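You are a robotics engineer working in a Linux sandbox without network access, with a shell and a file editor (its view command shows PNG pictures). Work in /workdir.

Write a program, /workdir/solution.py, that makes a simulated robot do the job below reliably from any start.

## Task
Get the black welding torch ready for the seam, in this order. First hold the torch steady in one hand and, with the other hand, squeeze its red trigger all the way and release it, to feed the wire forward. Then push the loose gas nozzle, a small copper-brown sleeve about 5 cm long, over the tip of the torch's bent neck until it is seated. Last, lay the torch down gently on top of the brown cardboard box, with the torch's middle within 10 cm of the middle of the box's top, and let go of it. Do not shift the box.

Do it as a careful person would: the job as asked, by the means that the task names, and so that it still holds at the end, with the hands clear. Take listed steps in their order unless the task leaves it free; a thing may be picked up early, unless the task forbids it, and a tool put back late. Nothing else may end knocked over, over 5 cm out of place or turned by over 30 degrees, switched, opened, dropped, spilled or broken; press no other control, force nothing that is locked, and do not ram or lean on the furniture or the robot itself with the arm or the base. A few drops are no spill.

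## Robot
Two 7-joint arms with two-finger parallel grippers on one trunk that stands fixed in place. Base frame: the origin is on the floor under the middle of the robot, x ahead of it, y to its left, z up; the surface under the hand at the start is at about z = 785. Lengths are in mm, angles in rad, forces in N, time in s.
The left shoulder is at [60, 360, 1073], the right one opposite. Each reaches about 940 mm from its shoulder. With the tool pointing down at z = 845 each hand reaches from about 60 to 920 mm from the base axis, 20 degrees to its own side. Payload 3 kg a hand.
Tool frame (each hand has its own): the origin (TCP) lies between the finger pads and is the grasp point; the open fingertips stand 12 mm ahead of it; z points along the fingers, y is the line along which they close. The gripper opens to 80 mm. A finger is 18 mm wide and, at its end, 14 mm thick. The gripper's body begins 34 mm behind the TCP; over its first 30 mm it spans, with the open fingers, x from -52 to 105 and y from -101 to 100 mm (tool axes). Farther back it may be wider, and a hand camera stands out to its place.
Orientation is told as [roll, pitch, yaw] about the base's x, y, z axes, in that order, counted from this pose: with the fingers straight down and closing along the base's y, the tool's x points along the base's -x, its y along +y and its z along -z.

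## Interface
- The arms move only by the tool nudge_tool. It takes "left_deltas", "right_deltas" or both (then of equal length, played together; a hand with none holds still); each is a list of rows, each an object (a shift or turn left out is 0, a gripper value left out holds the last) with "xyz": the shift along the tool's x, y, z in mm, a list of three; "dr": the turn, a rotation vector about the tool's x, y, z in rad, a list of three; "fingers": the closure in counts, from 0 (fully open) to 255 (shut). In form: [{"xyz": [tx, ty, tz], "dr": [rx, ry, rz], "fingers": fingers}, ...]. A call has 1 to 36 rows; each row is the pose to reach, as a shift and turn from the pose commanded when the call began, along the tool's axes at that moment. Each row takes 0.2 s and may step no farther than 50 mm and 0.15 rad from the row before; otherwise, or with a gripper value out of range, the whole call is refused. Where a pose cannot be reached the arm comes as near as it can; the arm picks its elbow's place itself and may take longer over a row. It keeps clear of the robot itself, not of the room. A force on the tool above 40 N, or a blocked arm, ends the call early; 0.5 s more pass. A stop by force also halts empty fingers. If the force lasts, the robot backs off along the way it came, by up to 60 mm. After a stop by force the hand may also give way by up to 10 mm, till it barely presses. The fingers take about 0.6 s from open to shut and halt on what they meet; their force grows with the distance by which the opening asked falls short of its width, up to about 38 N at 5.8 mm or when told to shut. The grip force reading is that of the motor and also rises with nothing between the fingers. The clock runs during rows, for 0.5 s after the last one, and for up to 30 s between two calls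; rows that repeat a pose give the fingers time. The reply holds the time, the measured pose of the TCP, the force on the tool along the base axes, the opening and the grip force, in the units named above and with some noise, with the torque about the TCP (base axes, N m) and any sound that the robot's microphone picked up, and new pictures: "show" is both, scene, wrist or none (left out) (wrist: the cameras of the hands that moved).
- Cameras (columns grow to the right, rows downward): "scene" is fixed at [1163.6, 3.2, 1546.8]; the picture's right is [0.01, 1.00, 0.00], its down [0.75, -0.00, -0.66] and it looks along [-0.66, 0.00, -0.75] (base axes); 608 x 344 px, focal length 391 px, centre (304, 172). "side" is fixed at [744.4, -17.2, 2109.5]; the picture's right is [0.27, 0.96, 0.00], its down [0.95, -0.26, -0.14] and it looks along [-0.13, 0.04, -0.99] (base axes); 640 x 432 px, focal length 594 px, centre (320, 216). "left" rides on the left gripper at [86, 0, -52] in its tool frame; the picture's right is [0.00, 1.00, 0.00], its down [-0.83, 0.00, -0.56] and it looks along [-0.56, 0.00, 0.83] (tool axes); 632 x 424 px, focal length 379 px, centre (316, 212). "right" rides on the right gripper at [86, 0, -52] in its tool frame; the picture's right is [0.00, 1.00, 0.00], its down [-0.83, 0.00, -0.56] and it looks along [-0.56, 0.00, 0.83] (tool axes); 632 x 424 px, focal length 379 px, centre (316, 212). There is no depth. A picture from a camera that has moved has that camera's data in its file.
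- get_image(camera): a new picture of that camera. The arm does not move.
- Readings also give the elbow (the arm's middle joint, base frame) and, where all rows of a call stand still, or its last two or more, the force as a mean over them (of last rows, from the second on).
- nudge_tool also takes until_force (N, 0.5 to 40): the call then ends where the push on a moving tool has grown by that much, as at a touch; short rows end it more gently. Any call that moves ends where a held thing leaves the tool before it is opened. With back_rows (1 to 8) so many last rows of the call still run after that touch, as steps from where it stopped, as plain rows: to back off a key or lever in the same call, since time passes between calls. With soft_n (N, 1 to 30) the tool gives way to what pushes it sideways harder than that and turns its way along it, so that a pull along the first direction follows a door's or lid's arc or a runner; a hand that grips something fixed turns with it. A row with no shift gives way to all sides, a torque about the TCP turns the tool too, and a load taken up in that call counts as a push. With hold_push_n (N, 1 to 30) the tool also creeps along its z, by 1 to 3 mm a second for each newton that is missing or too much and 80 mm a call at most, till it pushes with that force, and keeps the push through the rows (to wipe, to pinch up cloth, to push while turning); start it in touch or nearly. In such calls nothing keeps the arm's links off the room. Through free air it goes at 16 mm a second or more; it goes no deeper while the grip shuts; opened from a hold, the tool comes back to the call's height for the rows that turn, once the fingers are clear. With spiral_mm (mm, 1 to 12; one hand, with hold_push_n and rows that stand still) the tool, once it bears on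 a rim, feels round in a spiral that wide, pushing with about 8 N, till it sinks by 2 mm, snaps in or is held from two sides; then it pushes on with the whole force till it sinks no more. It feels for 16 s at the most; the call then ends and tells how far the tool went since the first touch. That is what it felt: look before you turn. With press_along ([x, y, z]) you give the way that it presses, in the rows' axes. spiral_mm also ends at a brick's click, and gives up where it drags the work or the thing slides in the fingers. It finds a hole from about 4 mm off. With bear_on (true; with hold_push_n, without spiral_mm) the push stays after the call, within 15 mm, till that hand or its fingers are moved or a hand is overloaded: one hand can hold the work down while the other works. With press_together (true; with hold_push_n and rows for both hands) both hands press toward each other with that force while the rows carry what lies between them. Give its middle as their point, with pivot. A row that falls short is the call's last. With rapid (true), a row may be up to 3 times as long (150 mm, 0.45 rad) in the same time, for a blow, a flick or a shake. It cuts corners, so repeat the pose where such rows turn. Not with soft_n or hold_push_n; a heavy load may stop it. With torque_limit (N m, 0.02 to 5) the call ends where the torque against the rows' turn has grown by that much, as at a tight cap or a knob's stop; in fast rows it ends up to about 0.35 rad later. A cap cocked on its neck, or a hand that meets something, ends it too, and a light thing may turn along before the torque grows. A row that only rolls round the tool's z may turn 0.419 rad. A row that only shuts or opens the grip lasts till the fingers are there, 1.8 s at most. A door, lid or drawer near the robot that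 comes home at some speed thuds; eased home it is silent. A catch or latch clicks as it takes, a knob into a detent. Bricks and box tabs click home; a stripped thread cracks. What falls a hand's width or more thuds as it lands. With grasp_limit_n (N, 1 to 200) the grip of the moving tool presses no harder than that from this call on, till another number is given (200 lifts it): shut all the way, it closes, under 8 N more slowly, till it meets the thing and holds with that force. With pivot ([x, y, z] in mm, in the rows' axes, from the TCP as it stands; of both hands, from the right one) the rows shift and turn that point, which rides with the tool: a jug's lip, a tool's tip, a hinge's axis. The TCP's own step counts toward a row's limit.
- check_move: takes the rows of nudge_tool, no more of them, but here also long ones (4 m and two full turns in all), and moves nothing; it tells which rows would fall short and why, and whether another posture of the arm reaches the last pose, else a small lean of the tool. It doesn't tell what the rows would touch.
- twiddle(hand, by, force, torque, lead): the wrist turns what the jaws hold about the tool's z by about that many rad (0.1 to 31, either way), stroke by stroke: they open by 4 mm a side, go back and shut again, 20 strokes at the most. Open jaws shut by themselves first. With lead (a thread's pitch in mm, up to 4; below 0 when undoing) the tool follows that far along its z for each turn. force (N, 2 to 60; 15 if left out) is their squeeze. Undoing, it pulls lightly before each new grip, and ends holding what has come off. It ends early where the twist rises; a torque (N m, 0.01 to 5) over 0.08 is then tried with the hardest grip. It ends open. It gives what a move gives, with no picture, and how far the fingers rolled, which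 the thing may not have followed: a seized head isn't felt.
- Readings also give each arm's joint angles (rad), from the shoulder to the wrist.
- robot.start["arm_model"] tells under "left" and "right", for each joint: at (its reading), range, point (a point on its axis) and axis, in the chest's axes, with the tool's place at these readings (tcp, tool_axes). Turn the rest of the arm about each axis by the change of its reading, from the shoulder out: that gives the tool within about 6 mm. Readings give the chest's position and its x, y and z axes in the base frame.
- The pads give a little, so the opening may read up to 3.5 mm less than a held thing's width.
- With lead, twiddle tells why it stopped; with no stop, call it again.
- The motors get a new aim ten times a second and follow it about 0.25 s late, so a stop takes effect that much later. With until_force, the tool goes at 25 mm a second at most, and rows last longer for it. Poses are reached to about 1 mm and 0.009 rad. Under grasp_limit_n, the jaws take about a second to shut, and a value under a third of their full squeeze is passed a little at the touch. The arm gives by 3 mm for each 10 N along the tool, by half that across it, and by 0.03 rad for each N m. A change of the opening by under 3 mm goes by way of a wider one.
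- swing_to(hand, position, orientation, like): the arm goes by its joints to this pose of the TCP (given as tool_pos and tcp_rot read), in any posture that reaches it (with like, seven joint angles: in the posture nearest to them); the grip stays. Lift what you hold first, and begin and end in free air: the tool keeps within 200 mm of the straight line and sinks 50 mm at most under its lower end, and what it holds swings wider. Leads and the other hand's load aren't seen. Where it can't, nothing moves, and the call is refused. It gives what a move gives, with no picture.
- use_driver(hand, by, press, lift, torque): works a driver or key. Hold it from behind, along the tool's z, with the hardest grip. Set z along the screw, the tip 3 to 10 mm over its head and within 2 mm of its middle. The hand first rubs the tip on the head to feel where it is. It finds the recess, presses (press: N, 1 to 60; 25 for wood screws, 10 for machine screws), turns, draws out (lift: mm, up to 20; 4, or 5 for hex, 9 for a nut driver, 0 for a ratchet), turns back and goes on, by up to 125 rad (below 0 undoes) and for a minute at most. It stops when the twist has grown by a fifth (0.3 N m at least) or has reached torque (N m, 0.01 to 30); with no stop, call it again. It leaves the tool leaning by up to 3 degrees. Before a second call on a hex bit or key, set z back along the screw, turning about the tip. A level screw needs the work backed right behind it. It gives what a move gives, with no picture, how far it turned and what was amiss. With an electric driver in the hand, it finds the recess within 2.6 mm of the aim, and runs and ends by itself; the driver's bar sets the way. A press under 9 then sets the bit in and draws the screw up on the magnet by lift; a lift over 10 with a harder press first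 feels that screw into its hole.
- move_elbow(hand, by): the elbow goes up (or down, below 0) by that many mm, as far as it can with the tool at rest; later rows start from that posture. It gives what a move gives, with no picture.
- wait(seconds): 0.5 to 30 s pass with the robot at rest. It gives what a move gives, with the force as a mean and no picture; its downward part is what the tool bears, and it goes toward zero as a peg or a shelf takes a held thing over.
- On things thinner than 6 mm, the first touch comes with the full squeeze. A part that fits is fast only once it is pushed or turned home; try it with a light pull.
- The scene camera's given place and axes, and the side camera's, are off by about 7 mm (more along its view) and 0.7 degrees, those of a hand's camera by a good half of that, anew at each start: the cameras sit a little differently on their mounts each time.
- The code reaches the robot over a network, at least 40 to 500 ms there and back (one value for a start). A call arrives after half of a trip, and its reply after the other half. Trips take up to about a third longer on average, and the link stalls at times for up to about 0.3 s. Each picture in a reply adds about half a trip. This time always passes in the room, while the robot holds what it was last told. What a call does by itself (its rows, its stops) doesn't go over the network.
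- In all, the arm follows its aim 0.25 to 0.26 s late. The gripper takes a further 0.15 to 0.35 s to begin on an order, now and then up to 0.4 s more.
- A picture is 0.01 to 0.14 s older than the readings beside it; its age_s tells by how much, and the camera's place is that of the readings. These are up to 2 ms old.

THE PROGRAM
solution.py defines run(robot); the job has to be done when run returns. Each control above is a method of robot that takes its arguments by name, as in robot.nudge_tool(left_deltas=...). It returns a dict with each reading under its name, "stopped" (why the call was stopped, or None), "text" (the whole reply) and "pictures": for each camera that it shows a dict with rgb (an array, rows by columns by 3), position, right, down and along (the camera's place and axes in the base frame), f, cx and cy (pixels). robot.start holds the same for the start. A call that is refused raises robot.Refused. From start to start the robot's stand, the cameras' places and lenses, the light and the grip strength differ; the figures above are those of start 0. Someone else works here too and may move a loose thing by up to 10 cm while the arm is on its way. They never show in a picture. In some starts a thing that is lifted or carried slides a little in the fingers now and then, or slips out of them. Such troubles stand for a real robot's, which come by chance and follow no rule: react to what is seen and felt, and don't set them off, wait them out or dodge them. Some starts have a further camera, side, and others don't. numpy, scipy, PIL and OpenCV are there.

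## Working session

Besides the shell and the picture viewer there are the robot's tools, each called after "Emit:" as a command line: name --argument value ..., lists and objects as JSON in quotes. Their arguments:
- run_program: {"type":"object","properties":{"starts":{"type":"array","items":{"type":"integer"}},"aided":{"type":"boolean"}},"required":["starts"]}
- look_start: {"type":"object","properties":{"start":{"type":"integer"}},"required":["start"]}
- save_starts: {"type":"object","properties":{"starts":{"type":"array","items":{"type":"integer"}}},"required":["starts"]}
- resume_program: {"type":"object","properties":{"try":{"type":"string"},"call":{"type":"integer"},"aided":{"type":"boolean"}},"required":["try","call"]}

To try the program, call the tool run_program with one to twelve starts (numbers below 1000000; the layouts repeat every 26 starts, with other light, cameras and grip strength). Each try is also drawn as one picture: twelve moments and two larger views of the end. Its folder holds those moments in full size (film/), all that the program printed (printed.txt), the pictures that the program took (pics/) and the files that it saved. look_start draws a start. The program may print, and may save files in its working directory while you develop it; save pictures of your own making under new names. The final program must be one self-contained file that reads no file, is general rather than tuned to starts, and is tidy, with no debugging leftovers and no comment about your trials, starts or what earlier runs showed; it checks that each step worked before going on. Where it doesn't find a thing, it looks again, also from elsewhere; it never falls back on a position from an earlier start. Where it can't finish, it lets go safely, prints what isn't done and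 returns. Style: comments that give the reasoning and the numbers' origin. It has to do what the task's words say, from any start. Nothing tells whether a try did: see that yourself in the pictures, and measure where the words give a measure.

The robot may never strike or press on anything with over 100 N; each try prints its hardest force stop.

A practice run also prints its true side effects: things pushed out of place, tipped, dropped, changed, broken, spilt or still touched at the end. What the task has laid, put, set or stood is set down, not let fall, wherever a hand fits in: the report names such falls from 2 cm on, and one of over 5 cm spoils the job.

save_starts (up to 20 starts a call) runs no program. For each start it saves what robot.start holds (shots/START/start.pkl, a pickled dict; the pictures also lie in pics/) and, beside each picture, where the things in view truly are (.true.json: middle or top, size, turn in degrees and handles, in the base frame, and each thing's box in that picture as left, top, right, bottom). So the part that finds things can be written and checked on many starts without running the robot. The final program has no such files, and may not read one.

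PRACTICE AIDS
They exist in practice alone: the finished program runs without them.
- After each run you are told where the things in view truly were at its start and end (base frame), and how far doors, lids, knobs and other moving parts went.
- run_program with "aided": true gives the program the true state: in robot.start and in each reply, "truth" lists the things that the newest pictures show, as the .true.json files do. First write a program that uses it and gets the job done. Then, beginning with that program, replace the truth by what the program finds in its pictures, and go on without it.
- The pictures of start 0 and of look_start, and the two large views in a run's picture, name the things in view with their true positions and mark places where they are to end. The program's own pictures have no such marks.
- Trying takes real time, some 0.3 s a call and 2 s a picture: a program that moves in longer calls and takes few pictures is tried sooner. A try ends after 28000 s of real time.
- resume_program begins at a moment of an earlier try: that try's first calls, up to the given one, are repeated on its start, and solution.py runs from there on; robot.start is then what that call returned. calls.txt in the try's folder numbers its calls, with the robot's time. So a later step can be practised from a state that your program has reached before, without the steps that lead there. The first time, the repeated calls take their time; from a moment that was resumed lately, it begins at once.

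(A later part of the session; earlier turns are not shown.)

```bash
cd /workdir && cat dev/p1_*.py dev/p4_find.py
```

```text
"""Feed the wire of a welding torch, push its gas nozzle on and lay it on the carton.

The hand cameras are first calibrated on the table's stains; things are then found by
fitting their outlines to pictures from two sides.  The right hand holds the torch, the
left one works the trigger and the nozzle.  Before each step the program looks how things
stand, so after a slip, or when a thing has been moved, it goes on from what it sees.

Lengths are in mm, angles in rad, forces in N.  A pose is a pair (place, axes); the
axes are the columns of a 3 x 3 matrix, in the robot's base frame.
"""
from collections import namedtuple

import cv2
import numpy as np
from scipy.ndimage import maximum_filter
from scipy.optimize import least_squares
from scipy.spatial.distance import cdist
from scipy.spatial.transform import Rotation

# ----------------------------------------------------------------------------- geometry

X, Y, Z = np.eye(3)
DOWN = np.diag([-1.0, 1.0, -1.0])  # the tool's axes at roll = pitch = yaw = 0


class Trouble(Exception):
    """A step did not work; the text says what was seen or felt."""


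def unit(v):
    v = np.asarray(v, float)
    return v / np.maximum(np.linalg.norm(v, axis=-1, keepdims=True), 1e-9)


def turn(vector):
    """The matrix (or matrices) of a rotation vector."""
    return Rotation.from_rotvec(np.asarray(vector, float)).as_matrix()


def turn_of(matrix):
    return Rotation.from_matrix(matrix).as_rotvec()


def axes(z, x):
    """Right-handed axes with this z, and with x as near to the given one as can be."""
    z = unit(z)
    x = unit(x - z * np.dot(x, z))
    return np.column_stack([x, np.cross(z, x), z])


def heading(v):
    return np.arctan2(v[1], v[0])


def level(angle):
    """The level direction with this heading."""
    return np.array([np.cos(angle), np.sin(angle), 0.0])


def wrap(angle):
    return (angle + np.pi) % (2 * np.pi) - np.pi


class Pose(namedtuple("Pose", "p R")):
    def at(self, local):
        """Points given in this frame, in the base frame."""
        return self.p + np.asarray(local, float) @ self.R.T

    def local(self, points):
        return (np.asarray(points, float) - self.p) @ self.R

    def __mul__(self, other):
        return Pose(self.at(other.p), self.R @ other.R)

    def inverse(self):
        return Pose(-self.p @ self.R, self.R.T)

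    def shifted(self, by):
        return Pose(self.p + by, self.R)

    def turned(self, vector, about):
        """This pose after a turn (base axes) about a point."""
        Q = turn(vector)
        return Pose(about + Q @ (self.p - about), Q @ self.R)


# ------------------------------------------------------------------------ finding things

TRIGGER = np.array([-19.0, 25.3, 0.0])  # its middle, in the torch's frame
TORCH_AXIS_HEIGHT = 19.0                # over what it lies on
# How far a lying torch may be rolled.  On the table it lies level, and a fit that was free
# to roll would settle on the neck's shadow; on the carton its neck overhangs and sinks.
LEVEL, OVERHANGING = 0.02, 0.2
BENCH = (np.array([700.0, 0.0]), 520)   # the middle and half the side of all that is searched


def best_of(shape, views, poses, slack, count):
    p, R = (np.array(column) for column in zip(*poses))
    return [poses[k] for k in np.argsort(-likeness(shape, views, p, R, slack))[:count]]


def rate(shape, views, pose):
    return float(likeness(shape, views, pose.p[None], pose.R[None], 1)[0])


def find_torch(views, ground, roll):
    """The torch lying on a level: every red spot is tried as its trigger, in all headings."""
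    poses = []
    for view in views:
        red = view.cues(2)[..., 4] * view.clear
        spots = np.array([(u, v) for v, u in peaks(red - 0.2, 25, 5)], float).reshape(-1, 2)
        for spot in view.on_level(spots, ground + TORCH_AXIS_HEIGHT):
            for yaw in np.radians(np.arange(0, 360, 8)):
                for up in (Z, -Z):
                    R = axes(up, level(yaw))
                    poses += [Pose(spot - R @ (TRIGGER + slide * X), R) for slide in (-15, 0, 15)]
    if not poses:
        return None, 0.0
    fits = [fit_lying_torch(views, pose, roll) for pose in best_of(TORCH, views, poses, 8, 3)]
    return max(fits, key=lambda fit: fit[1])


def fit_lying_torch(views, guess, roll):
    pose = search(TORCH, views, guess, np.zeros(3), [10, 10, 2, roll, 0.03, 0.08], (8, 4, 2), 600)
    pose, _ = refine(TORCH, views, pose, np.zeros(3), [5, 5, 1.5, roll / 2, 0.02, 0.1], guess)
    return pose, rate(TORCH, views, pose)


def find_carton(views, table):
    """The carton's top: the one large patch that is yellowish from all sides."""
    grid, top = Map(*BENCH, 4), table + CARTON_HEIGHT
    total, count = 0.0, 1e-3
    for view in views:
        yellow, seen = grid.draw(view, ramp(view.channels(2)[2], 0.06, 0.16), top)
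        total, count = total + yellow * seen, count + seen
    side = int(2 * CARTON_HALF / grid.cell)
    share = cv2.blur(np.float32(total / count), (side, side), borderType=cv2.BORDER_CONSTANT)
    guess = Pose(np.append(grid.place(*np.unravel_index(share.argmax(), share.shape)), top), np.eye(3))
    pose = search(CARTON, views, guess, np.zeros(3), [20, 20, 0.5, 0.002, 0.002, 0.4], (8, 4, 2))
    pose, on_edges = refine(CARTON, views, pose, np.zeros(3), [5, 5, 2, 0.005, 0.005, 0.1])
    return pose, on_edges if share.max() > 0.2 else 0.0


def find_standing_nozzle(views, table):
    """From above the nozzle is a black hole in a bright ring, 53 mm over the table."""
    grid, top = Map(*BENCH, 1), table + NOZZLE_LENGTH
    poses = []
    for view in views:
        bright, seen = grid.draw(view, view.channels(0.5)[0], top)
        ring = cv2.dilate(bright, np.ones((3, 3), np.uint8))
        rim = np.min([np.roll(ring, np.round(6.5 * np.array([np.cos(a), np.sin(a)])).astype(int), (0, 1))
                      for a in np.radians(np.arange(0, 360, 45))], 0)
        depth = (rim - cv2.dilate(bright, np.ones((4, 4), np.uint8))) * seen
        poses += [Pose(np.append(grid.place(*at), top), DOWN) for at in peaks(depth - 0.15, 15, 4)]
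    if not poses:
        return None, 0.0
    fits = [refine(NOZZLE, views, guess, np.zeros(3), [3, 3, 1, 0.005, 0.005, 0.005])
            for guess in best_of(NOZZLE, views, poses, 1, 3)]
    return max(fits, key=lambda fit: fit[1])


def lying_nozzle(middle, yaw):
    R = axes(level(yaw), Z)
    return Pose(middle - R @ NOZZLE_MIDDLE, R)


def find_lying_nozzle(views, table, torch):
    """On its side the nozzle is a short bar, yellower than what lies all around it.

    Its highlights run along it like false outlines, so the colour has to place it first.
    """
    grid, height = Map(*BENCH, 2), table + NOZZLE_RADIUS
    layers = [grid.draw(view, view.tint(), height) for view in views]
    tint, seen = np.mean([layer[0] for layer in layers], 0), np.all([layer[1] for layer in layers], 0)
    rows, columns = np.mgrid[-18:19, -18:19] * grid.cell
    yaws, scores = np.radians(np.arange(0, 180, 7.5)), []
    # The bar itself and a strip on each of its four sides: middle, half length, half width.
    strips = [(0, 0, 26, 8.5), (0, 13, 24, 3), (0, -13, 24, 3), (31, 0, 3, 7), (-31, 0, 3, 7)]
    for yaw in yaws:
        along, across = rows * np.cos(yaw) + columns * np.sin(yaw), columns * np.cos(yaw) - rows * np.sin(yaw)
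        patches = [ramp(long - abs(along - a), -1, 1) * ramp(wide - abs(across - b), -1, 1)
                   for a, b, long, wide in strips]
        inside, *around = (cv2.filter2D(tint, -1, patch / patch.sum()) for patch in patches)
        scores.append(inside - np.sort(around, 0)[2:].mean(0))  # something may lie against one side
    seen = cv2.erode(seen.astype(np.uint8), np.ones((25, 25), np.uint8))
    neck, fits = torch.at(TORCH.centre)[:, :2], [(None, 0.0)]
    for view in views:  # the nozzle may have rolled against the neck, which then covers a flank
        view.hide(TORCH, torch)
    for at in peaks((np.max(scores, 0) - 0.012) * seen, 15, 4):
        spot = grid.place(*at)
        if np.linalg.norm(neck - spot, axis=1).min() > 7:
            yaw = yaws[np.argmax([score[at] for score in scores])]
            fits.append(fit_lying_nozzle(views, lying_nozzle(np.append(spot, height), yaw)))
    return max(fits, key=lambda fit: fit[1])


def fit_lying_nozzle(views, guess):
    """From several guesses, and both ways round, since the ends differ by only 3.5 mm in width."""
    poses = [guess.turned((half_turn + yaw) * Z, guess.at(NOZZLE_MIDDLE)).shifted(aside * guess.R[:, 1])
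             for half_turn in (0, np.pi) for yaw, aside in ((0, 0), (0.06, 0), (-0.06, 0), (0, 1.5), (0, -1.5))]
    return max((refine(NOZZLE, views, pose, NOZZLE_MIDDLE, [1, 3, 3, 0.1, 0.01, 0.001]) for pose in poses),
               key=lambda fit: fit[1])


def nozzle_on(torch, s):
    """The nozzle on the tip's axis, with its mouth at s."""
    return Pose(torch.at(tip_line(s + NOZZLE_LENGTH)), axes(-torch.R @ TIP_AXIS, Z))


def mouth_at(torch, nozzle):
    """Where along the tip's axis the nozzle's mouth is."""
    return (torch.local(nozzle.at(NOZZLE_LENGTH * Z)) - KNEE) @ TIP_AXIS


def stands_out(views, p, R):
    """How much yellower the nozzle's outline is inside than just outside, for many poses.

    Only its narrow half counts: over the other half even a bare tip is of yellow brass.
    """
    centres, beyond = (p[:, None] + np.arange(*span)[:, None] * R[:, None, :, 2] for span in ((1, 24, 2), (-5, 0, 2)))
    steps = []
    for view in views:
        tint = view.tint()
        aside = unit(np.cross(R[:, None, :, 2], centres - view.camera.p))

        def mean(points):
            pixels, depth = view.project(points)
            return np.where(view.shows(pixels, depth), view.pick(tint, pixels), 0.02).mean(1)

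        sides = [(mean(centres + 6 * way), mean(centres + 11 * way), mean(beyond + 4 * way[:, :3]),
                  mean(centres[:, :3] + 4 * way[:, :3])) for way in (aside, -aside)]
        steps.append(np.min([(2 * (inside - outside) + end - past) / 3 for inside, outside, past, end in sides], 0))
    return np.mean(steps, 0)


def find_nozzle_on_tip(views, torch):
    """Seated, stuck part of the way, or hanging loosely from the tip's thin end.  None if the tip is bare."""
    random, seated = np.random.default_rng(0), nozzle_on(torch, COLLAR)
    steps = random.normal(size=(6000, 6)) * [4, 2.5, 0, 0.03, 0.05, 0]
    steps[:, 2] = -random.uniform(-4, TIP_END - COLLAR - 4, len(steps))
    score = stands_out(views, *vary(seated, NOZZLE_LENGTH * Z, steps))
    steps = np.repeat(steps[np.argsort(-score)[:10]], 100, 0) + random.normal(size=(1000, 6)) * [1, 1, 1, 0.01, 0.01, 0]
    score = stands_out(views, *vary(seated, NOZZLE_LENGTH * Z, steps))
    p, R = vary(seated, NOZZLE_LENGTH * Z, steps[np.argsort(-score)[:10]].mean(0, keepdims=True))
    pose, _ = refine(NOZZLE, views, Pose(p[0], R[0]), NOZZLE_MIDDLE, [1, 1, 2, 0.02, 0.02, 0.001])
    say('on tip', mouth_at(torch, Pose(p[0], R[0])), mouth_at(torch, pose), 'score', float(score.max() * 100), _)
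    return pose if score.max() > 0.025 else None  # a bare tip reaches 0.01, the nozzle about 0.06


def on_silhouette(view, p, R):
    """How well the nozzle's flanks and mouth lie on sharp edges with yellow inside only, for many poses."""
    _, pixels, normal, shows = project_outline(NOZZLE, view, p, R)
    radial = pixels - view.project(p + R @ NOZZLE_MIDDLE)[0][:, None]
    out = normal * np.sign(np.sum(normal * radial, -1, keepdims=True))

    def across(image, inside, outside):
        inner, outer = (cv2.remap(image, np.float32(pixels + by * out), None, cv2.INTER_LINEAR,
                                  borderMode=cv2.BORDER_REPLICATE) for by in (-inside, outside))
        return inner - outer

    # The flanks are dark for some pixels, so the colour is taken from deeper inside.
    good = (np.minimum(across(view.tint(), 5, 2) / 0.05, 1) +
            np.minimum(np.linalg.norm(across(view.contrast(), 1, 1), axis=2) / 0.15, 1))
    flanks = 2 * len(NOZZLE.radius)
    mouth = flanks + 2 + 3 * np.arange(len(RIM_ANGLES))  # the last of the three rims
    near, far = mouth[:3], mouth[-3:]
    looks_in = np.linalg.norm(radial[:, far[-1]], axis=1) > np.linalg.norm(radial[:, near[0]], axis=1)
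    return ((good * shows)[:, :flanks].sum(1) / np.maximum(shows[:, :flanks].sum(1), 8) +
            0.5 * np.where(looks_in, good[:, far].mean(1), good[:, near].mean(1)))


def find_held_nozzle(view, guess, grip):
    """Between the pads it can slide and tilt, but not go aside.  Its width tells its distance.

    None if it isn't there: the right pose scores 2.3 to 3, one with a flank amiss about 1.5.
    """
    random = np.random.default_rng(0)
    for tilt in (0.17, 0.45):
        spread = np.array([5, 0.3, 9, 0.004, tilt, 1e-6])
        steps = random.normal(size=(8000, 6)) * spread
        for stride in (0.25, 0.1, 0.04, 0):
            score = on_silhouette(view, *vary(guess, grip, steps)) - 0.03 * np.sum((steps / spread) ** 2, 1)
            best = steps[np.argsort(-score)[:20]]
            steps = np.repeat(best, 50, 0) + random.normal(size=(1000, 6)) * [5, 2, 9, 0.03, 0.17, 0] * stride
        say('silhouette', tilt, float(score.max()))
        if score.max() > 2.1:
            p, R = vary(guess, grip, best.mean(0, keepdims=True))
            return refine(NOZZLE, [view], Pose(p[0], R[0]), grip, [2, 0.3, 2, 0.01, 0.08, 0.001])[0]
    return None


def wire_shows(view, torch):
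    """Whether a thin line goes on from the tip, past the 10 mm of wire that always stand out."""
    line = torch.at([tip_line(TIP_END + s) for s in np.arange(13, 22, 0.5)])
    aside = unit(np.cross(torch.R @ TIP_AXIS, line[0] - view.camera.p))
    pixels, _ = view.project(line[:, None] + np.arange(-4, 4.1, 0.25)[:, None] * aside)
    strip = cv2.remap(view.contrast(), np.float32(pixels), None, cv2.INTER_LINEAR)
    middle = strip[:, 6:-6]  # against what lies 1.5 mm to either side; the wire is 1 mm thick
    ridge = np.minimum(*(np.linalg.norm(middle - side, axis=2) for side in (strip[:, :-12], strip[:, 12:])))
    say('wire', float(np.median(ridge, 0).max()))
    return np.median(ridge, 0).max() > 0.1
```

```bash
cd /workdir && sed -n 275,450p dev/p6_job.py
```

```text
        """Lowers what a hand holds till it rests, which should be at the goal."""
        if not hand.move(goal.shifted(12 * Z), step=10, until_force=8):
            hand.move(hand.pose.shifted((goal.p[2] - 8 - hand.pose.p[2]) * Z), step=2, until_force=5)
        say('touch', hand.pose.p - goal.p)

    def let_go(self):
        """Puts back whatever the hands hold, and takes them out of the way."""
        for hand in (self.left, self.right):
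            place = hand.taken_at
            try:
                if place and hand.width > 5:
                    if hand is self.left:
                        self.carry(place)
                    else:
                        height = max(place.p[2] + 20, hand.pose.p[2])
                        hand.move(Pose(np.append(place.p[:2], height), place.R), step=15, swing=0.08)
                    self.touch_down(hand, place)
            except Trouble as trouble:
                print(f"While putting back: {trouble}")
            if hand.pose.p[2] < (self.table or TABLE) + 200:
                self.release(hand)
            hand.taken_at = None
        self.park()

    def across(self, torch, at, back=0.0, aside=0.0, wanted=5.0):
        """A grasp across the torch that leans back and aside, and the room that it leaves.

        The lean aside changes by no more than it takes to keep the wide gripper off the carton.
        """
        along, fingers, options = torch.R[:, 0], finger_points(opening_at(at)), []
        ground = self.ground(torch)
        for lean in sorted(np.radians(range(-20, 21, 2)), key=lambda lean: abs(lean - aside)):
            grasp = Pose(torch.at(at * X), turn(lean * along) @ over(along, -1) @ turn(-back * Y))
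            grasp = grasp.shifted(max(ground + 2.5 - grasp.at(fingers)[:, 2].min(), 0) * Z)
            options.append((grasp, self.room(grasp.at(np.vstack([HAND_BODY, fingers])))))
            if options[-1][1] >= wanted or ground > self.table:
                break
        return max(options, key=lambda option: option[1])

    def take_torch(self, at=BALANCE, back=0.0, aside=0.0):
        """With the right hand, by the handle or the neck.  Returns the torch's pose in the tool's frame."""
        grasp, room = self.across(self.torch, at, back, aside)
        if room < 1:
            raise Trouble("there is no room for the hand at the torch")
        # A last look before the grasp: someone may have moved the torch meanwhile.
        view = self.right.look(grasp.shifted(-100 * grasp.R[:, 2]), fingers=OPEN)
        seen, sure = fit_lying_torch([view], self.torch, LEVEL)
        say('check', self.torch.local(seen.p), eul(self.torch.R.T @ seen.R), sure, 'room', room, self.right.reading('joint angles'))
        if sure < 0.42 or np.linalg.norm(seen.at(at * X) - self.torch.at(at * X)) > 6:
            raise Trouble("the torch is no longer where it was")
        widths = (31, 40) if at < 0 else (10.5, 16)  # the handle is 35 mm thick, the neck 13
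        self.take(self.right, grasp, opening_at(at), widths, "torch")
        return self.right.pose.inverse() * self.torch

    def carry_torch(self, held, goal):
        """To 45 mm over the goal.  Returns how the torch then sits in the hand, and the views that show it."""
        right = self.right
        above = (goal * held.inverse()).shifted(45 * Z)
        height = max(right.pose.p[2] + 45 * (right.gap(right.taken_at) < 5), above.p[2])
        right.go(Pose(np.append(right.pose.p[:2], height), right.pose.R), step=10)
        right.go(Pose(np.append(above.p[:2], height), above.R), step=20, swing=0.08)
        return self.measure_held_torch(held)

    def set_torch_down(self, held, goal):
        self.left.park()
        tool = goal * held.inverse()
        # If the nose has sunk in the fingers, the camera would touch first; the table then levels the torch.
        excess = max(np.arcsin(-tool.R[2, 0]) - APART - 0.03, 0)
        self.touch_down(self.right, Pose(tool.p, tool.R @ turn(excess * Y)))
        if self.right.width < 10:
            raise Trouble("the torch slipped out of the fingers")
        if self.right.pose.p[2] > tool.p[2] + 25:
            raise Trouble("the torch met something on its way down")
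        self.torch = goal
        self.release(self.right)

    # ---- before the first two steps: where both hands can work on the torch

    def workable(self, torch, spare):
        """Whether the tip points to the left arm, the cable rests on the table and the right hand has room.

        With the handle's rear less than 100 mm from the edge the cable's loop slides off,
        and its weight then rolls the torch harder (0.27 N m) than a grasp on the neck holds.
        """
        rear, tip = torch.at([-180 * X, tip_line(TIP_END)])
        return (rear[0] > self.edge + 95 + 2 * spare and tip[0] > self.edge + 50 + 2 * spare
                and abs(wrap(heading(torch.R @ TIP_AXIS) - TIP_HEADING)) < 0.6 and abs(torch.R[2, 2]) > 0.9
                and abs(torch.p[2] - self.table - TORCH_AXIS_HEIGHT) < 8
                and all(self.across(torch, at, wanted=spare)[1] >= spare for at in (HOLD_AT, BALANCE, 70, 85)))

    def lay_out(self):
        up, was, options = face(self.torch), self.torch.at(BALANCE * X), []
        for angle in TIP_HEADING - up * BEND + np.radians([0, 5, 10, 20] if up > 0 else [0, -15, -30]):
            for x in self.edge + np.arange(100, 141, 5):
                for y in was[1] + np.arange(-200, 201, 20):
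                    torch = lying_torch(BALANCE * X, np.array([x, y, self.table + TORCH_AXIS_HEIGHT]), angle, up)
                    # The farther the tip is from the table's edge, the safer a nozzle that slips.
                    options.append((abs(y - was[1]) - 2 * torch.at(tip_line(TIP_END))[0], torch))
        for _, goal in sorted(options, key=lambda option: option[0]):
            if self.room(goal.at(TORCH.centre), (NOZZLE, self.nozzle)) > 45 and self.workable(goal, 10):
                say('work pose', goal.at(BALANCE * X), eul(goal.R))
                held, _ = self.carry_torch(self.take_torch(), goal)
                self.set_torch_down(held, goal)
                return
        raise Trouble("there is no room to lay the torch")

    # ---- first step: the trigger

    def feed_wire(self):
        left, right = self.left, self.right
        goal = flat(self.torch, BALANCE * X)
        held = self.take_torch(HOLD_AT, APART)
        # Held so far back, the nose sinks by some 10 degrees, and the wire would run into the table.
        for _ in range(4):
            held, _ = self.carry_torch(held, goal)
            torch = right.pose * held
            say('wire height', torch.at(tip_line(TIP_END + 100))[2] - self.table)
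            if torch.at(tip_line(TIP_END + 100))[2] > self.table + 30:
                break
        else:
            raise Trouble("the torch does not stay level in the fingers")
        R = axes(-face(torch) * torch.R[:, 2], torch.R[:, 0]) @ turn(-APART * Y)
        for at in range(-32, -16, 2):  # as far from the trigger's hinge as the other hand allows
            grasp = Pose(torch.at([at, 6, 3 * face(torch)]), R)  # midway across handle and trigger
            if cdist(grasp.at(HAND_BODY), right.pose.at(HAND_BODY)).min() > 7:
                break
        else:
            raise Trouble("the right hand is too near the trigger")
        clear = grasp.shifted(-70 * R[:, 2] + 20 * torch.R[:, 0])
        left.go(clear, step=25, within=3)
        left.go(grasp, step=6, within=2, until_force=6)
        left.heard = ""
        left.play([{"fingers": SHUT}])
        squeezed = left.width
        left.grip(OPEN)
        say('squeeze', at, left.heard, squeezed)
        left.go(clear, step=20)
        if "click" not in left.heard or not SQUEEZED[0] < squeezed < SQUEEZED[1]:
            raise Trouble(f"the trigger did not click at its stop; the fingers shut to {squeezed} mm")
        self.wire_fed = True
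        self.set_torch_down(held, goal)

    # ---- second step: the nozzle

    def carry(self, goal):
        """Takes the nozzle to a place over the goal, as low as the torch and the carton allow.

        Should it slip out, it then has little way to fall and to roll.
        """
        left, torch = self.left, (TORCH, self.torch)
        start, (pose_at, _) = left.pose, left.way(goal)
        way = [pose_at(share) for share in np.linspace(0, 1, 15)]
        for height in self.table + np.arange(50, 160, 10):
            poses = [Pose(np.append(pose.p[:2], height), pose.R) for pose in way]
            if all(self.room(pose.at(HAND_BODY), torch) > 10 and
                   self.room(pose.p[None], torch) > 40 for pose in poses):  # the nozzle reaches 36 mm from the TCP
                break
        if abs(height - start.p[2]) > 5:
            left.go(poses[0], step=10)
        self.nozzle = Pose(np.append(poses[7].p[:2], self.table), DOWN)  # where to look for it first
        left.go(poses[-1], step=15, swing=0.08)

    def nozzle_grasps(self):
        """Grasps that let the hand later push the nozzle on level, close over the table.

        The fingers slant to the nozzle's axis, with the camera on the mouth's side: by 30
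        degrees if it stands; by 57 if it lies, which is all that the table allows.
        """
        at, mouth = self.nozzle.at(NOZZLE_GRIP * Z), self.nozzle.R[:, 2]
        if standing(self.nozzle):
            return [Pose(at, tool_axes(yaw, -SLANT)) for yaw in np.radians([30, 0, -30, 60, -60, -90, -120])]
        return [Pose(np.append(at[:2], max(at[2], self.table + 16.5)), tool_axes(heading(-mouth), np.radians(33)))]

    def take_nozzle(self, grasp, opening, widths):
        left, was = self.left, self.nozzle
        left.go(grasp.shifted(140 * Z), fingers=closure(max(opening, 60)))
```

```bash
cd /workdir && cat dev/p5_hand.py dev/p2_shapes.py; cat dev/faults.py | head -120
```

```text
# ----------------------------------------------------------------------------- the hands

CAMERA_AT = np.array([86.4, 0.0, -51.8])      # a hand's camera, in its tool frame
CAMERA_ALONG = np.array([-0.563, 0.0, 0.827])
OPEN, SHUT = 0, 255


def box_points(low, high):
    lines = [np.linspace(a, b, 2 + int((b - a) / 12)) for a, b in zip(low, high)]
    return np.stack(np.meshgrid(*lines), -1).reshape(-1, 3)


# The hand without its fingers, in the tool frame: the gripper's body, the lug opposite
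# the camera, the camera and the wrist.  The task gives the extents, pictures the rest.
HAND_BODY = np.vstack([
    box_points([-26, -101, -100], [26, 101, -34]),
    box_points([-52, -17, -72], [-22, 17, -34]),
    CAMERA_AT + box_points([-16, -18, -22], [16, 18, 4]) @ axes(CAMERA_ALONG, X).T,
    [55 * level(angle) - back * Z for back in range(110, 250, 20) for angle in np.radians(range(0, 360, 15))]])


def finger_corners(width):
    """The corners of the two fingers, which thicken toward the body, with 2 mm to spare."""
    return np.array([[[x, side * (width / 2 + y), z] for x in (-11, 11)
                      for y, z in ((-2, 14), (16, 14), (-2, -34), (32, -34))] for side in (1, -1)])


def finger_points(width):
    one = box_points([-9, width / 2, -34], [9, width / 2 + 14, 12])
    return np.vstack([one, one * [1, -1, 1]])


def closure(width):
    """The fingers' counts for an opening; 80 mm are 255 counts."""
    return int(np.clip(round(255 * (1 - width / 80)), OPEN, SHUT))


def tool_axes(yaw, pitch=0.0, roll=0.0):
    """A positive pitch raises the camera's side of the hand."""
    return turn(yaw * Z) @ turn(pitch * Y) @ turn(roll * X) @ DOWN


def yaw_and_lean(R):
    """Splits tool axes into a turn about the vertical and a lean in the turned frame."""
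    _, _, z, w = Rotation.from_matrix(R @ DOWN).as_quat()
    yaw = 2 * np.arctan2(z, w)
    return yaw, turn_of(turn(-yaw * Z) @ R @ DOWN)


def aim_camera(target, distance, R):
    """The tool's pose that has the target in the middle of the hand camera's picture."""
    return Pose(np.asarray(target, float) - R @ (CAMERA_AT + distance * CAMERA_ALONG), R)


class Hand:
    """One arm with its gripper and camera.  Both hands share the dict of latest readings."""

    def __init__(self, robot, readings, name, side, least_yaw):
        self.robot, self.readings, self.name, self.side = robot, readings, name, side
        self.shoulder = np.array([60.0, 360.0 * side, 1073.0])
        self.least_yaw = least_yaw  # the wrist's range: from here on for one full turn
        self.yaw = wrap(yaw_and_lean(self.pose.R)[0])
        self.posture = list(self.reading("joint angles"))
        self.mount = np.zeros(6)
        self.taken_at = None  # the tool's pose where it took what it holds
        self.heard = ""       # the sounds during this hand's calls

    def reading(self, what):
        return self.readings[f"{self.name}_{what}"]

    @property
    def pose(self):
        R = Rotation.from_euler("xyz", self.reading("tcp_rot")).as_matrix() @ DOWN
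        return Pose(np.array(self.reading("tool_pos"), float), R)

    @property
    def width(self):
        return self.reading("gripper_width")

    def play(self, rows, **options):
        """One call of nudge_tool.  Returns why it stopped early, or None."""
        reply = self.robot.nudge_tool(**{f"{self.name}_deltas": rows}, **options)
        self.readings.update(reply)
        self.heard += reply["text"].partition("heard:")[2].partition("\n")[0]
        self.yaw += wrap(yaw_and_lean(self.pose.R)[0] - self.yaw)
        return reply["stopped"]

    def way(self, goal):
        """The pose at each share of the way to a goal, and the angle turned on it.

        Yaw and lean change evenly, each by itself, so that a level gripper stays level,
        and a large yaw goes the way round that the wrist allows.
        """
        start = self.pose
        (_, lean), (goal_yaw, goal_lean) = yaw_and_lean(start.R), yaw_and_lean(goal.R)
        yaw, by = self.yaw, wrap(goal_yaw - self.yaw)
        if abs(by) > 0.6:
            by = self.least_yaw + (goal_yaw - self.least_yaw) % (2 * np.pi) - yaw

        def pose_at(share):
            R = turn((yaw + share * by) * Z) @ turn(lean + share * (goal_lean - lean)) @ DOWN
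            return Pose(start.p + share * (goal.p - start.p), R)

        turns = [turn_of(pose_at(share).R.T @ pose_at(share + 0.1).R) for share in (0, 0.45, 0.9)]
        return pose_at, 10 * np.linalg.norm(turns, axis=1).max()

    def move(self, goal, step=40, swing=0.12, fingers=None, **options):
        """Goes straight to a pose, step mm and swing rad a row.  Returns why it stopped, or None."""
        pose_at, angle = self.way(goal)
        length = max(np.linalg.norm(goal.p - self.pose.p) / step, angle / swing, 0.1)
        legs = int(np.ceil(length / 24))  # no call then turns by as much as half a turn
        count = int(np.ceil(length / legs)) + (length > 1)
        strides = np.minimum(np.minimum(np.arange(count) + 1, count - np.arange(count)), 2)  # soft at both ends
        shares = np.append(np.cumsum(strides) / strides.sum(), 1)
        for leg in range(legs):
            ways = [pose_at(leg / legs).inverse() * pose_at((leg + share) / legs) for share in shares]
            rows = [{"xyz": way.p.tolist(), "dr": turn_of(way.R).tolist()} for way in ways]
            if fingers is not None:
                rows = [dict(row, fingers=fingers) for row in rows]
            stopped = self.play(rows, **options)
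            if stopped or self.gap(pose_at((leg + 1) / legs)) > 25:
                return stopped
        return None

    def gap(self, goal):
        """How far the tool is from a pose; a turn counts by its way at 100 mm."""
        way = self.pose.inverse() * goal
        return np.linalg.norm(way.p) + 100 * np.linalg.norm(turn_of(way.R))

    def go(self, goal, within=15.0, **options):
        """Like move, but it must arrive.  Long moves end 1 to 3 mm off; short ones mend that."""
        for _ in range(3):
            stopped = self.move(goal, **options)
            if stopped:
                raise Trouble(stopped)
            if self.gap(goal) < within:
                return
        if self.gap(goal) > max(within, 5):
            raise Trouble(f"the {self.name} hand does not reach {goal.p.round()}")

    def park(self):
        """Goes aside, high over the table, and takes up the first posture again.

        On long ways the arm lets its elbow drift down and outward, till a joint is at its end.
        """
        place = np.array([540.0, 400.0 * self.side, 1050.0])
        if self.pose.R[2, 2] > -0.9:  # a leaning hand that turned at once would flip its wrist
            self.move(Pose(place, tool_axes(self.yaw)), fingers=OPEN)
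        if self.gap(Pose(place, DOWN)) > 15 or self.width < 70:
            self.move(Pose(place, DOWN), fingers=OPEN)
        if self.pose.p[2] < place[2] - 100:  # a swing may sink by 50 mm, and the carton is 70 high
            raise Trouble(f"the {self.name} hand does not get clear of the table")
        drift = np.abs(np.subtract(self.reading("joint angles"), self.posture)).max()
        if drift > 0.6 or self.gap(Pose(place, DOWN)) > 15:
            self.readings.update(self.robot.swing_to(hand=self.name, position=place.tolist(),
                                                     orientation=[0, 0, 0], like=self.posture))
            self.yaw = wrap(yaw_and_lean(self.pose.R)[0])
            say('swung', self.name, self.reading('joint angles'), self.pose.p)

    def grip(self, fingers):
        self.play([{"fingers": fingers}] * 2)
        return self.width

    def force(self):
        """The force on the tool at rest, as a mean."""
        self.play([{}] * 4)
        return np.array(self.reading("mean force"), float)

    def look(self, pose=None, **options):
        """A picture with the arm at rest, so that its age of up to 0.14 s does no harm."""
        if pose is not None:
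            self.go(pose, **options)
        self.play([{}] * 2, show="wrist")
        return View(self.readings["pictures"][self.name], self.mount, self.pose.at(finger_corners(self.width)))


# ------------------------------------------------------------------- the things' shapes

DARK, WARM, RED, PLAIN = range(4)  # how a part looks; PLAIN: told by its outline alone
RIM_ANGLES = np.radians([0, 40, -40, 90, -90, 140, -140, 180])  # from the camera's side


class Shape:
    """A thing as a chain of round slices, for drawing its outline from any side.

    parts: (look, function of s giving the centre line, [(s, radius), ...], spacing).
    rims:  (centre, axis, radius, face) of sharp circular edges; face is +1 or -1 where
           the whole circle shows from that end of the axis, +2 or -2 where it shows
           from there only, as a hole's does, and 0 for a mere seam.
    """

    def __init__(self, parts, rims):
        rows = []
        for look, line, profile, spacing in parts:
            s_at, r_at = np.transpose(profile)
            count = max(2, round((s_at[-1] - s_at[0]) / spacing))
            for s in s_at[0] + (np.arange(count) + 0.5) / count * (s_at[-1] - s_at[0]):
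                slope = np.interp(s + 0.5, s_at, r_at) - np.interp(s - 0.5, s_at, r_at)
                along = unit(line(s + 0.1) - line(s - 0.1))
                rows.append([*line(s), *along, np.interp(s, s_at, r_at), slope, look])
        rows = np.array(rows)
        self.centre, self.along = rows[:, :3], rows[:, 3:6]
        self.radius, self.slope, self.look = rows[:, 6], rows[:, 7], rows[:, 8].astype(int)
        rims = np.array([np.hstack(rim) for rim in rims], float).reshape(-1, 8)
        self.rims = rims[:, :3], rims[:, 3:6], rims[:, 6], rims[:, 7]
        # A thick black part merges with its own shadow, so its outline counts less.
        trust = np.where((self.look == DARK) & (self.radius > 10), 0.15, 1.0)
        self.trust = np.concatenate([trust, trust, np.ones(len(RIM_ANGLES) * len(rims))])

    def outline(self, eye):
        """Edge points, their directions and whether they show, all in the thing's frame.

        eye holds one place of the camera (in that frame) for each pose to be tried.
        The two sides of all slices come first, then the rims.
        """
        ray = self.centre - eye[:, None]
        ray -= self.along * np.sum(ray * self.along, -1, keepdims=True)
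        gap = np.linalg.norm(ray, axis=-1, keepdims=True)
        ray /= gap + 1e-9
        side = np.cross(self.along, ray)
        radius, slope = self.radius[:, None], self.slope[:, None]
        # From close by, the line of sight grazes a slice a little short of its middle.
        short = np.minimum(radius / (gap + 1e-9), 0.95)
        points, runs, shows = [], [], []
        for sign in (1, -1):
            out = sign * side * np.sqrt(1 - short ** 2) - ray * short
            points.append(self.centre + radius * out)
            runs.append(self.along + slope * out)
            shows.append(gap[..., 0] > 1.3 * self.radius)
        centre, axis, radius, face = self.rims
        back = eye[:, None] - centre
        ahead = np.sum(back * axis, -1)
        near = unit(back - axis * ahead[..., None])
        side = np.cross(axis, near)
        for angle in RIM_ANGLES:
            points.append(centre + radius[:, None] * (near * np.cos(angle) + side * np.sin(angle)))
            runs.append(side * np.cos(angle) - near * np.sin(angle))
            facing = ahead * np.sign(face) > 0.3 * np.linalg.norm(back, axis=-1)
            shows.append(facing | (abs(face) < 2) & (abs(angle) < 1))
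        return np.concatenate(points, 1), np.concatenate(runs, 1), np.concatenate(shows, 1)


# The torch's frame: x runs along the handle toward the neck, from the front screw; y is
# the side of the trigger, to which the neck also bends.  The sizes were measured in
# top views of the torch, taken with a calibrated hand camera.
BEND, BEND_RADIUS = np.radians(50), 36.0
KNEE = np.array([125.4, 0.0, 0.0])  # where the handle's axis and the tip's axis meet
LEAD_IN = BEND_RADIUS * np.tan(BEND / 2)  # from either end of the bend to the knee
TIP_AXIS = np.array([np.cos(BEND), np.sin(BEND), 0.0])
COLLAR_BACK, COLLAR, HOLDER_END, TIP_END = 38.2, 44.2, 72.5, 97.6  # along the tip's axis


def handle_line(s):
    return s * X


def tip_line(s):
    return KNEE + s * TIP_AXIS


def bend_line(s):
    start = KNEE - LEAD_IN * X
    return start + BEND_RADIUS * (np.sin(s / BEND_RADIUS) * X + (1 - np.cos(s / BEND_RADIUS)) * Y)


HANDLE_PARTS = [
    (DARK, handle_line, [(-182, 8.5), (-140, 12.5)], 10),
    (DARK, handle_line, [(-138, 13), (-125, 19), (-102, 17.2), (-36, 16.8), (-12, 18.6), (21, 17.3), (29, 11)], 7),
    (RED, lambda s: s * X + 25.3 * Y, [(-44, 4.4), (5, 4.4)], 6),
    (WARM, handle_line, [(30, 10), (39, 10)], 4),
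    (WARM, handle_line, [(42, 6.5), (KNEE[0] - LEAD_IN, 6.5)], 5)]
HANDLE_RIMS = [(29 * X, X, 10, 0), (40 * X, X, 10, 0)]
BEND_PARTS = [
    (WARM, bend_line, [(0, 6.5), (BEND * BEND_RADIUS, 6.5)], 4),
    (WARM, tip_line, [(LEAD_IN, 6.5), (COLLAR_BACK - 2, 6.5)], 4),
    (DARK, tip_line, [(COLLAR_BACK + 1, 8.8), (COLLAR - 1, 8.8)], 2)]
BEND_RIMS = [(tip_line(COLLAR_BACK), TIP_AXIS, 8.8, 0), (tip_line(COLLAR), TIP_AXIS, 8.8, 0)]
TIP_PARTS = [
    (WARM, tip_line, [(COLLAR + 3, 5.05), (HOLDER_END - 1, 5.05)], 3),
    (WARM, tip_line, [(HOLDER_END + 2, 2.4), (TIP_END - 1, 2.4)], 3)]
TIP_RIMS = [(tip_line(HOLDER_END), TIP_AXIS, 5.05, 0), (tip_line(TIP_END), TIP_AXIS, 2.4, 0)]
TORCH = Shape(HANDLE_PARTS + BEND_PARTS + TIP_PARTS, HANDLE_RIMS + BEND_RIMS + TIP_RIMS)
TIP = Shape(BEND_PARTS + TIP_PARTS, BEND_RIMS + TIP_RIMS)

# The nozzle's frame: z runs from its narrow end to its mouth, the wide end, which goes
# onto the torch first and on which it stands.  Measured like the torch.
NOZZLE_LENGTH, NOZZLE_RADIUS = 53.0, 8.8
NOZZLE_MIDDLE = NOZZLE_LENGTH / 2 * Z
NOZZLE = Shape(
    [(WARM, lambda s: s * Z, [(1, 7.3), (18, NOZZLE_RADIUS), (46, NOZZLE_RADIUS)], 2.5),
     (WARM, lambda s: s * Z, [(47, 9.35), (NOZZLE_LENGTH, 9.35)], 2)],
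    [(0 * Z, Z, 7.2, -1), (0 * Z, Z, 5.6, -2), (NOZZLE_LENGTH * Z, Z, 9.35, 1)])

# The carton's frame lies in the middle of its top, whose four edges are all that is drawn.
CARTON_HALF, CARTON_HEIGHT = 100.0, 70.0
CARTON = Shape(
    [(PLAIN, lambda s, out=out: CARTON_HALF * out + s * np.cross(Z, out), [(-90, 0), (90, 0)], 12)
     for out in (X, Y, -X, -Y)], [])


# ==== development only: induced faults
FAULTS = {'1:carry1': [600.8, 159.1, 1122.1, 615.5, -306.3, 1060.3], '2:hang': [617.4, 214.6, 1064.6, 422.9, -307.1, 1023.9], '3:wait': [575.3, 232.5, 1025.6, 593.3, -332.5, 1015.6], '4:stuck': [570.5, 316.2, 1018.0, 590.4, -301.4, 1060.8], '5:bycarton': [490.3, 217.6, 1109.8, 526.7, -296.3, 1028.4], '6:carry3': [534.4, 88.8, 1027.0, 536.5, -343.6, 1064.3], '7:grip21': [616.4, 171.0, 1091.2, 566.3, -227.9, 1061.4], '8:wait,grip22': [624.6, 207.5, 1079.1, 543.5, -170.6, 1039.2], '9:neck': [510.5, 127.6, 1029.2, 589.7, -245.0, 1106.6], '10:carry2,overbox': [573.4, 123.7, 1037.3, 561.2, -314.6, 1014.5]}

FAULT = []
def due(name):
    if name in FAULT:
        FAULT.remove(name); say('FAULT', name); return True
def drop(hand):
    hand.play([{'fingers': closure(hand.width + 25)}] * 2); hand.play([{}] * 5); 
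    if hand.pose.p[2] > TABLE + 55: hand.play([{'fingers': SHUT}])
    raise Trouble('induced slip')
_init, _carry, _push, _ctorch, _mtip, _take = Job.__init__, Job.carry, Job.push, Job.carry_torch, Job.measure_tip, Job.take_nozzle
def init(self, robot):
    _init(self, robot)
    here = np.r_[robot.start['left_tool_pos'], robot.start['right_tool_pos']]
    key = min(FAULTS, key=lambda k: np.linalg.norm(FAULTS[k] - here))
    if np.linalg.norm(FAULTS[key] - here) < 5: FAULT.extend(key.split(':')[1].split(','))
    say('faults', FAULT)
    for f in list(FAULT):
        if f.startswith('grip'):
            for h in (self.left, self.right): h.play([{}], grasp_limit_n=float(f[4:]))
N = [0]
def carry(self, goal):
    _carry(self, goal)
    if self.left.taken_at:
        N[0] += 1
        if due('carry%d' % N[0]): drop(self.left)
        if N[0] == 2 and due('bycarton'):
            _carry(self, Pose(self.carton.p + [-128, 60, 0], tool_axes(np.radians(100), 0.7))); self.left.move(self.left.pose.shifted((self.table + 42 - self.left.pose.p[2]) * Z), until_force=5); drop(self.left)
def mtip(self, neck, held, missed):
    neck, held = _mtip(self, neck, held, missed)
    if due("wait"): drop(self.left)
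    if due('hang'):
        torch = self.right.pose * neck
        self.left.go(on_tip(torch, held, TIP_END + 8), step=5, within=1)
        self.left.taken_at, self.nozzle_offered = None, True
        self.left.move(on_tip(torch, held, 73.5), step=2.5, until_force=10); drop(self.left)
    if due('neck'): drop(self.right)
    return neck, held
def push(self, torch, held, depths):
    if due('stuck'):
        _push(self, torch, held, [-2]); drop(self.left)
    return _push(self, torch, held, depths)
M = [0]
def ctorch(self, held, goal):
    out = _ctorch(self, held, goal); M[0] += 1
    if due('torch%d' % M[0]) or goal.p[2] > self.table + 60 and due('overbox'): drop(self.right)
    if goal.p[2] > self.table + 60 and due('beforebox'):
        self.right.go(self.right.pose.shifted(-170 * X)); drop(self.right)
    return out
Job.__init__, Job.carry, Job.push, Job.carry_torch, Job.measure_tip = init, carry, push, ctorch, mtip
```

```bash
cd /workdir && cat dev/t23.py dev/t22.py dev/mkf.py dev/mk.sh dev/sm.sh dev/sub.py; ls runs | tail -40
```

```text
exec(open('/workdir/dev/dv.py').read())
def say(*a): print('   #',*a)
L=load('036_start502')
ims=[]
def strip(v,torch,label):
    s,a=np.meshgrid(np.arange(80,200,.2),np.arange(-9,9,.2))
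    P=torch.at(KNEE+s[...,None]*TIP_AXIS+a[...,None]*np.cross(Z,TIP_AXIS))
    im=cv2.remap(v.picture['rgb'],v.project(P)[0].astype(np.float32),None,cv2.INTER_CUBIC)
    for s in range(0,101,10): cv2.line(im,(int((17.6+s)/.2),80),(int((17.6+s)/.2),90),(0,255,0))
    cv2.putText(im,label,(5,14),0,.45,(255,255,0),1,cv2.LINE_AA); ims.append(im)
for k in (17,26,36):
    vs=[lv(l) for l in L[k:k+2]]
    torch,s=find_torch(vs,785,LEVEL); print(k,[l['tag'] for l in L[k:k+2]],torch.p,s)
    for v in vs: strip(v,torch,str(k))
for k in (38,45,52):
    vs=[lv(l) for l in L[k:k+2]]
    n=find_nozzle_on_tip(vs,torch); print(n and (n.p,eul(n.R)))
    n,s=find_lying_nozzle(vs,785,torch); print('lying',n.at(NOZZLE_MIDDLE),s)
for v in vs: strip(v,torch,'52')
save(ims,2)
exec(open('/workdir/dev/dv.py').read())
def say(*a): pass
ims=[]
for name in sys.argv[1:]:
    L=load(name); tr=open(sorted(glob.glob(f'/workdir/runs/{name}*'))[0]+'/trace.txt',errors='ignore').read()
    k=[i for i,l in enumerate(L) if 'two_views<next_step' in l['tag']][-1]
    torch,_=find_torch([lv(l) for l in L[k-3:k-1]],785,LEVEL)
    out=[]
    for v in (lv(L[k-1]),lv(L[k])):
        s,a=np.meshgrid(np.arange(80,140,.15),np.arange(-9,9,.15))
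        P=torch.at(KNEE+s[...,None]*TIP_AXIS+a[...,None]*np.cross(Z,TIP_AXIS))
        out.append(cv2.remap(v.picture['rgb'],v.project(P)[0].astype(np.float32),None,cv2.INTER_CUBIC))
    im=np.vstack(out).copy()
    for s in range(0,41,10): cv2.line(im,(int((17.6+s)/.15),114),(int((17.6+s)/.15),126),(0,255,0))
    cv2.putText(im,name+(' press' if 'press at' in tr else '')+f' trouble{tr.count("TROUBLE")}',(5,16),0,.5,(255,255,0),1,cv2.LINE_AA); ims.append(im)
save(ims,3)
# mkf.py start:fault ... -> dev/faults.py (development only)
import sys,pickle
table={}
for a in sys.argv[1:]:
    s,f=a.split(':'); S=pickle.load(open(f'/workdir/shots/{s}/start.pkl','rb'))
    table[f'{s}:{f}']=[*map(float,S['left_tool_pos']),*map(float,S['right_tool_pos'])]
open('/workdir/dev/faults.py','w').write('\n\n# ==== development only: induced faults\nFAULTS = %r\n'%table+'''
FAULT = []
def due(name):
    if name in FAULT:
        FAULT.remove(name); say('FAULT', name); return True
def drop(hand):
    hand.play([{'fingers': closure(hand.width + 25)}] * 2); hand.play([{}] * 5); 
    if hand.pose.p[2] > TABLE + 55: hand.play([{'fingers': SHUT}])
    raise Trouble('induced slip')
_init, _carry, _push, _ctorch, _mtip, _take = Job.__init__, Job.carry, Job.push, Job.carry_torch, Job.measure_tip, Job.take_nozzle
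def init(self, robot):
    _init(self, robot)
    here = np.r_[robot.start['left_tool_pos'], robot.start['right_tool_pos']]
    key = min(FAULTS, key=lambda k: np.linalg.norm(FAULTS[k] - here))
    if np.linalg.norm(FAULTS[key] - here) < 5: FAULT.extend(key.split(':')[1].split(','))
    say('faults', FAULT)
    for f in list(FAULT):
        if f.startswith('grip'):
            for h in (self.left, self.right): h.play([{}], grasp_limit_n=float(f[4:]))
N = [0]
def carry(self, goal):
    _carry(self, goal)
    if self.left.taken_at:
        N[0] += 1
        if due('carry%d' % N[0]): drop(self.left)
        if N[0] == 2 and due('bycarton'):
            _carry(self, Pose(self.carton.p + [-128, 60, 0], tool_axes(np.radians(100), 0.7))); self.left.move(self.left.pose.shifted((self.table + 42 - self.left.pose.p[2]) * Z), until_force=5); drop(self.left)
def mtip(self, neck, held, missed):
    neck, held = _mtip(self, neck, held, missed)
    if due("wait"): drop(self.left)
    if due('hang'):
        torch = self.right.pose * neck
        self.left.go(on_tip(torch, held, TIP_END + 8), step=5, within=1)
        self.left.taken_at, self.nozzle_offered = None, True
        self.left.move(on_tip(torch, held, 73.5), step=2.5, until_force=10); drop(self.left)
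    if due('neck'): drop(self.right)
    return neck, held
def push(self, torch, held, depths):
    if due('stuck'):
        _push(self, torch, held, [-2]); drop(self.left)
    return _push(self, torch, held, depths)
M = [0]
def ctorch(self, held, goal):
    out = _ctorch(self, held, goal); M[0] += 1
    if due('torch%d' % M[0]) or goal.p[2] > self.table + 60 and due('overbox'): drop(self.right)
    if goal.p[2] > self.table + 60 and due('beforebox'):
        self.right.go(self.right.pose.shifted(-170 * X)); drop(self.right)
    return out
Job.__init__, Job.carry, Job.push, Job.carry_torch, Job.measure_tip = init, carry, push, ctorch, mtip
''')
#!/bin/bash
# usage: mk.sh [experiment file]; builds solution.py with the development hook
cd /workdir; cat dev/p[0-9]_*.py $1 dev/hook.py > solution.py; python3 -c "import ast;ast.parse(open('solution.py').read())"
#!/bin/bash
# sm.sh run-prefix [pattern]: the notes of each try
for d in /workdir/runs/$1*; do echo "== $(basename $d)"; grep -a "#" $d/trace.txt | grep -av "truth w" | grep -aE "${2:-TROUBLE|STEP}" | sed -e 's/  */ /g' -e 's/^ # //' -e 's/\[ /[/g' -e 's/, /,/g'| cut -c1-${3:-130} | tr '\n' ';' ; echo; done
def sub(p,*pairs):
    p='/workdir/dev/'+p; s=open(p).read()
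    for a,b in pairs:
        assert s.count(a)==1,(s.count(a),a)
        s=s.replace(a,b)
    open(p,'w').write(s)
029_start22
030_start401
030_start402
030_start403
030_start404
030_start405
030_start406
030_start407
030_start408
030_start409
030_start410
030_start411
030_start412
031_start407
031_start410
032_start410
033_start410
034_start410
035_start1
035_start10
035_start2
035_start3
035_start4
035_start5
035_start6
035_start7
035_start8
035_start9
036_start501
036_start502
036_start503
036_start504
036_start505
036_start506
036_start507
036_start508
036_start509
036_start510
036_start511
036_start512
```

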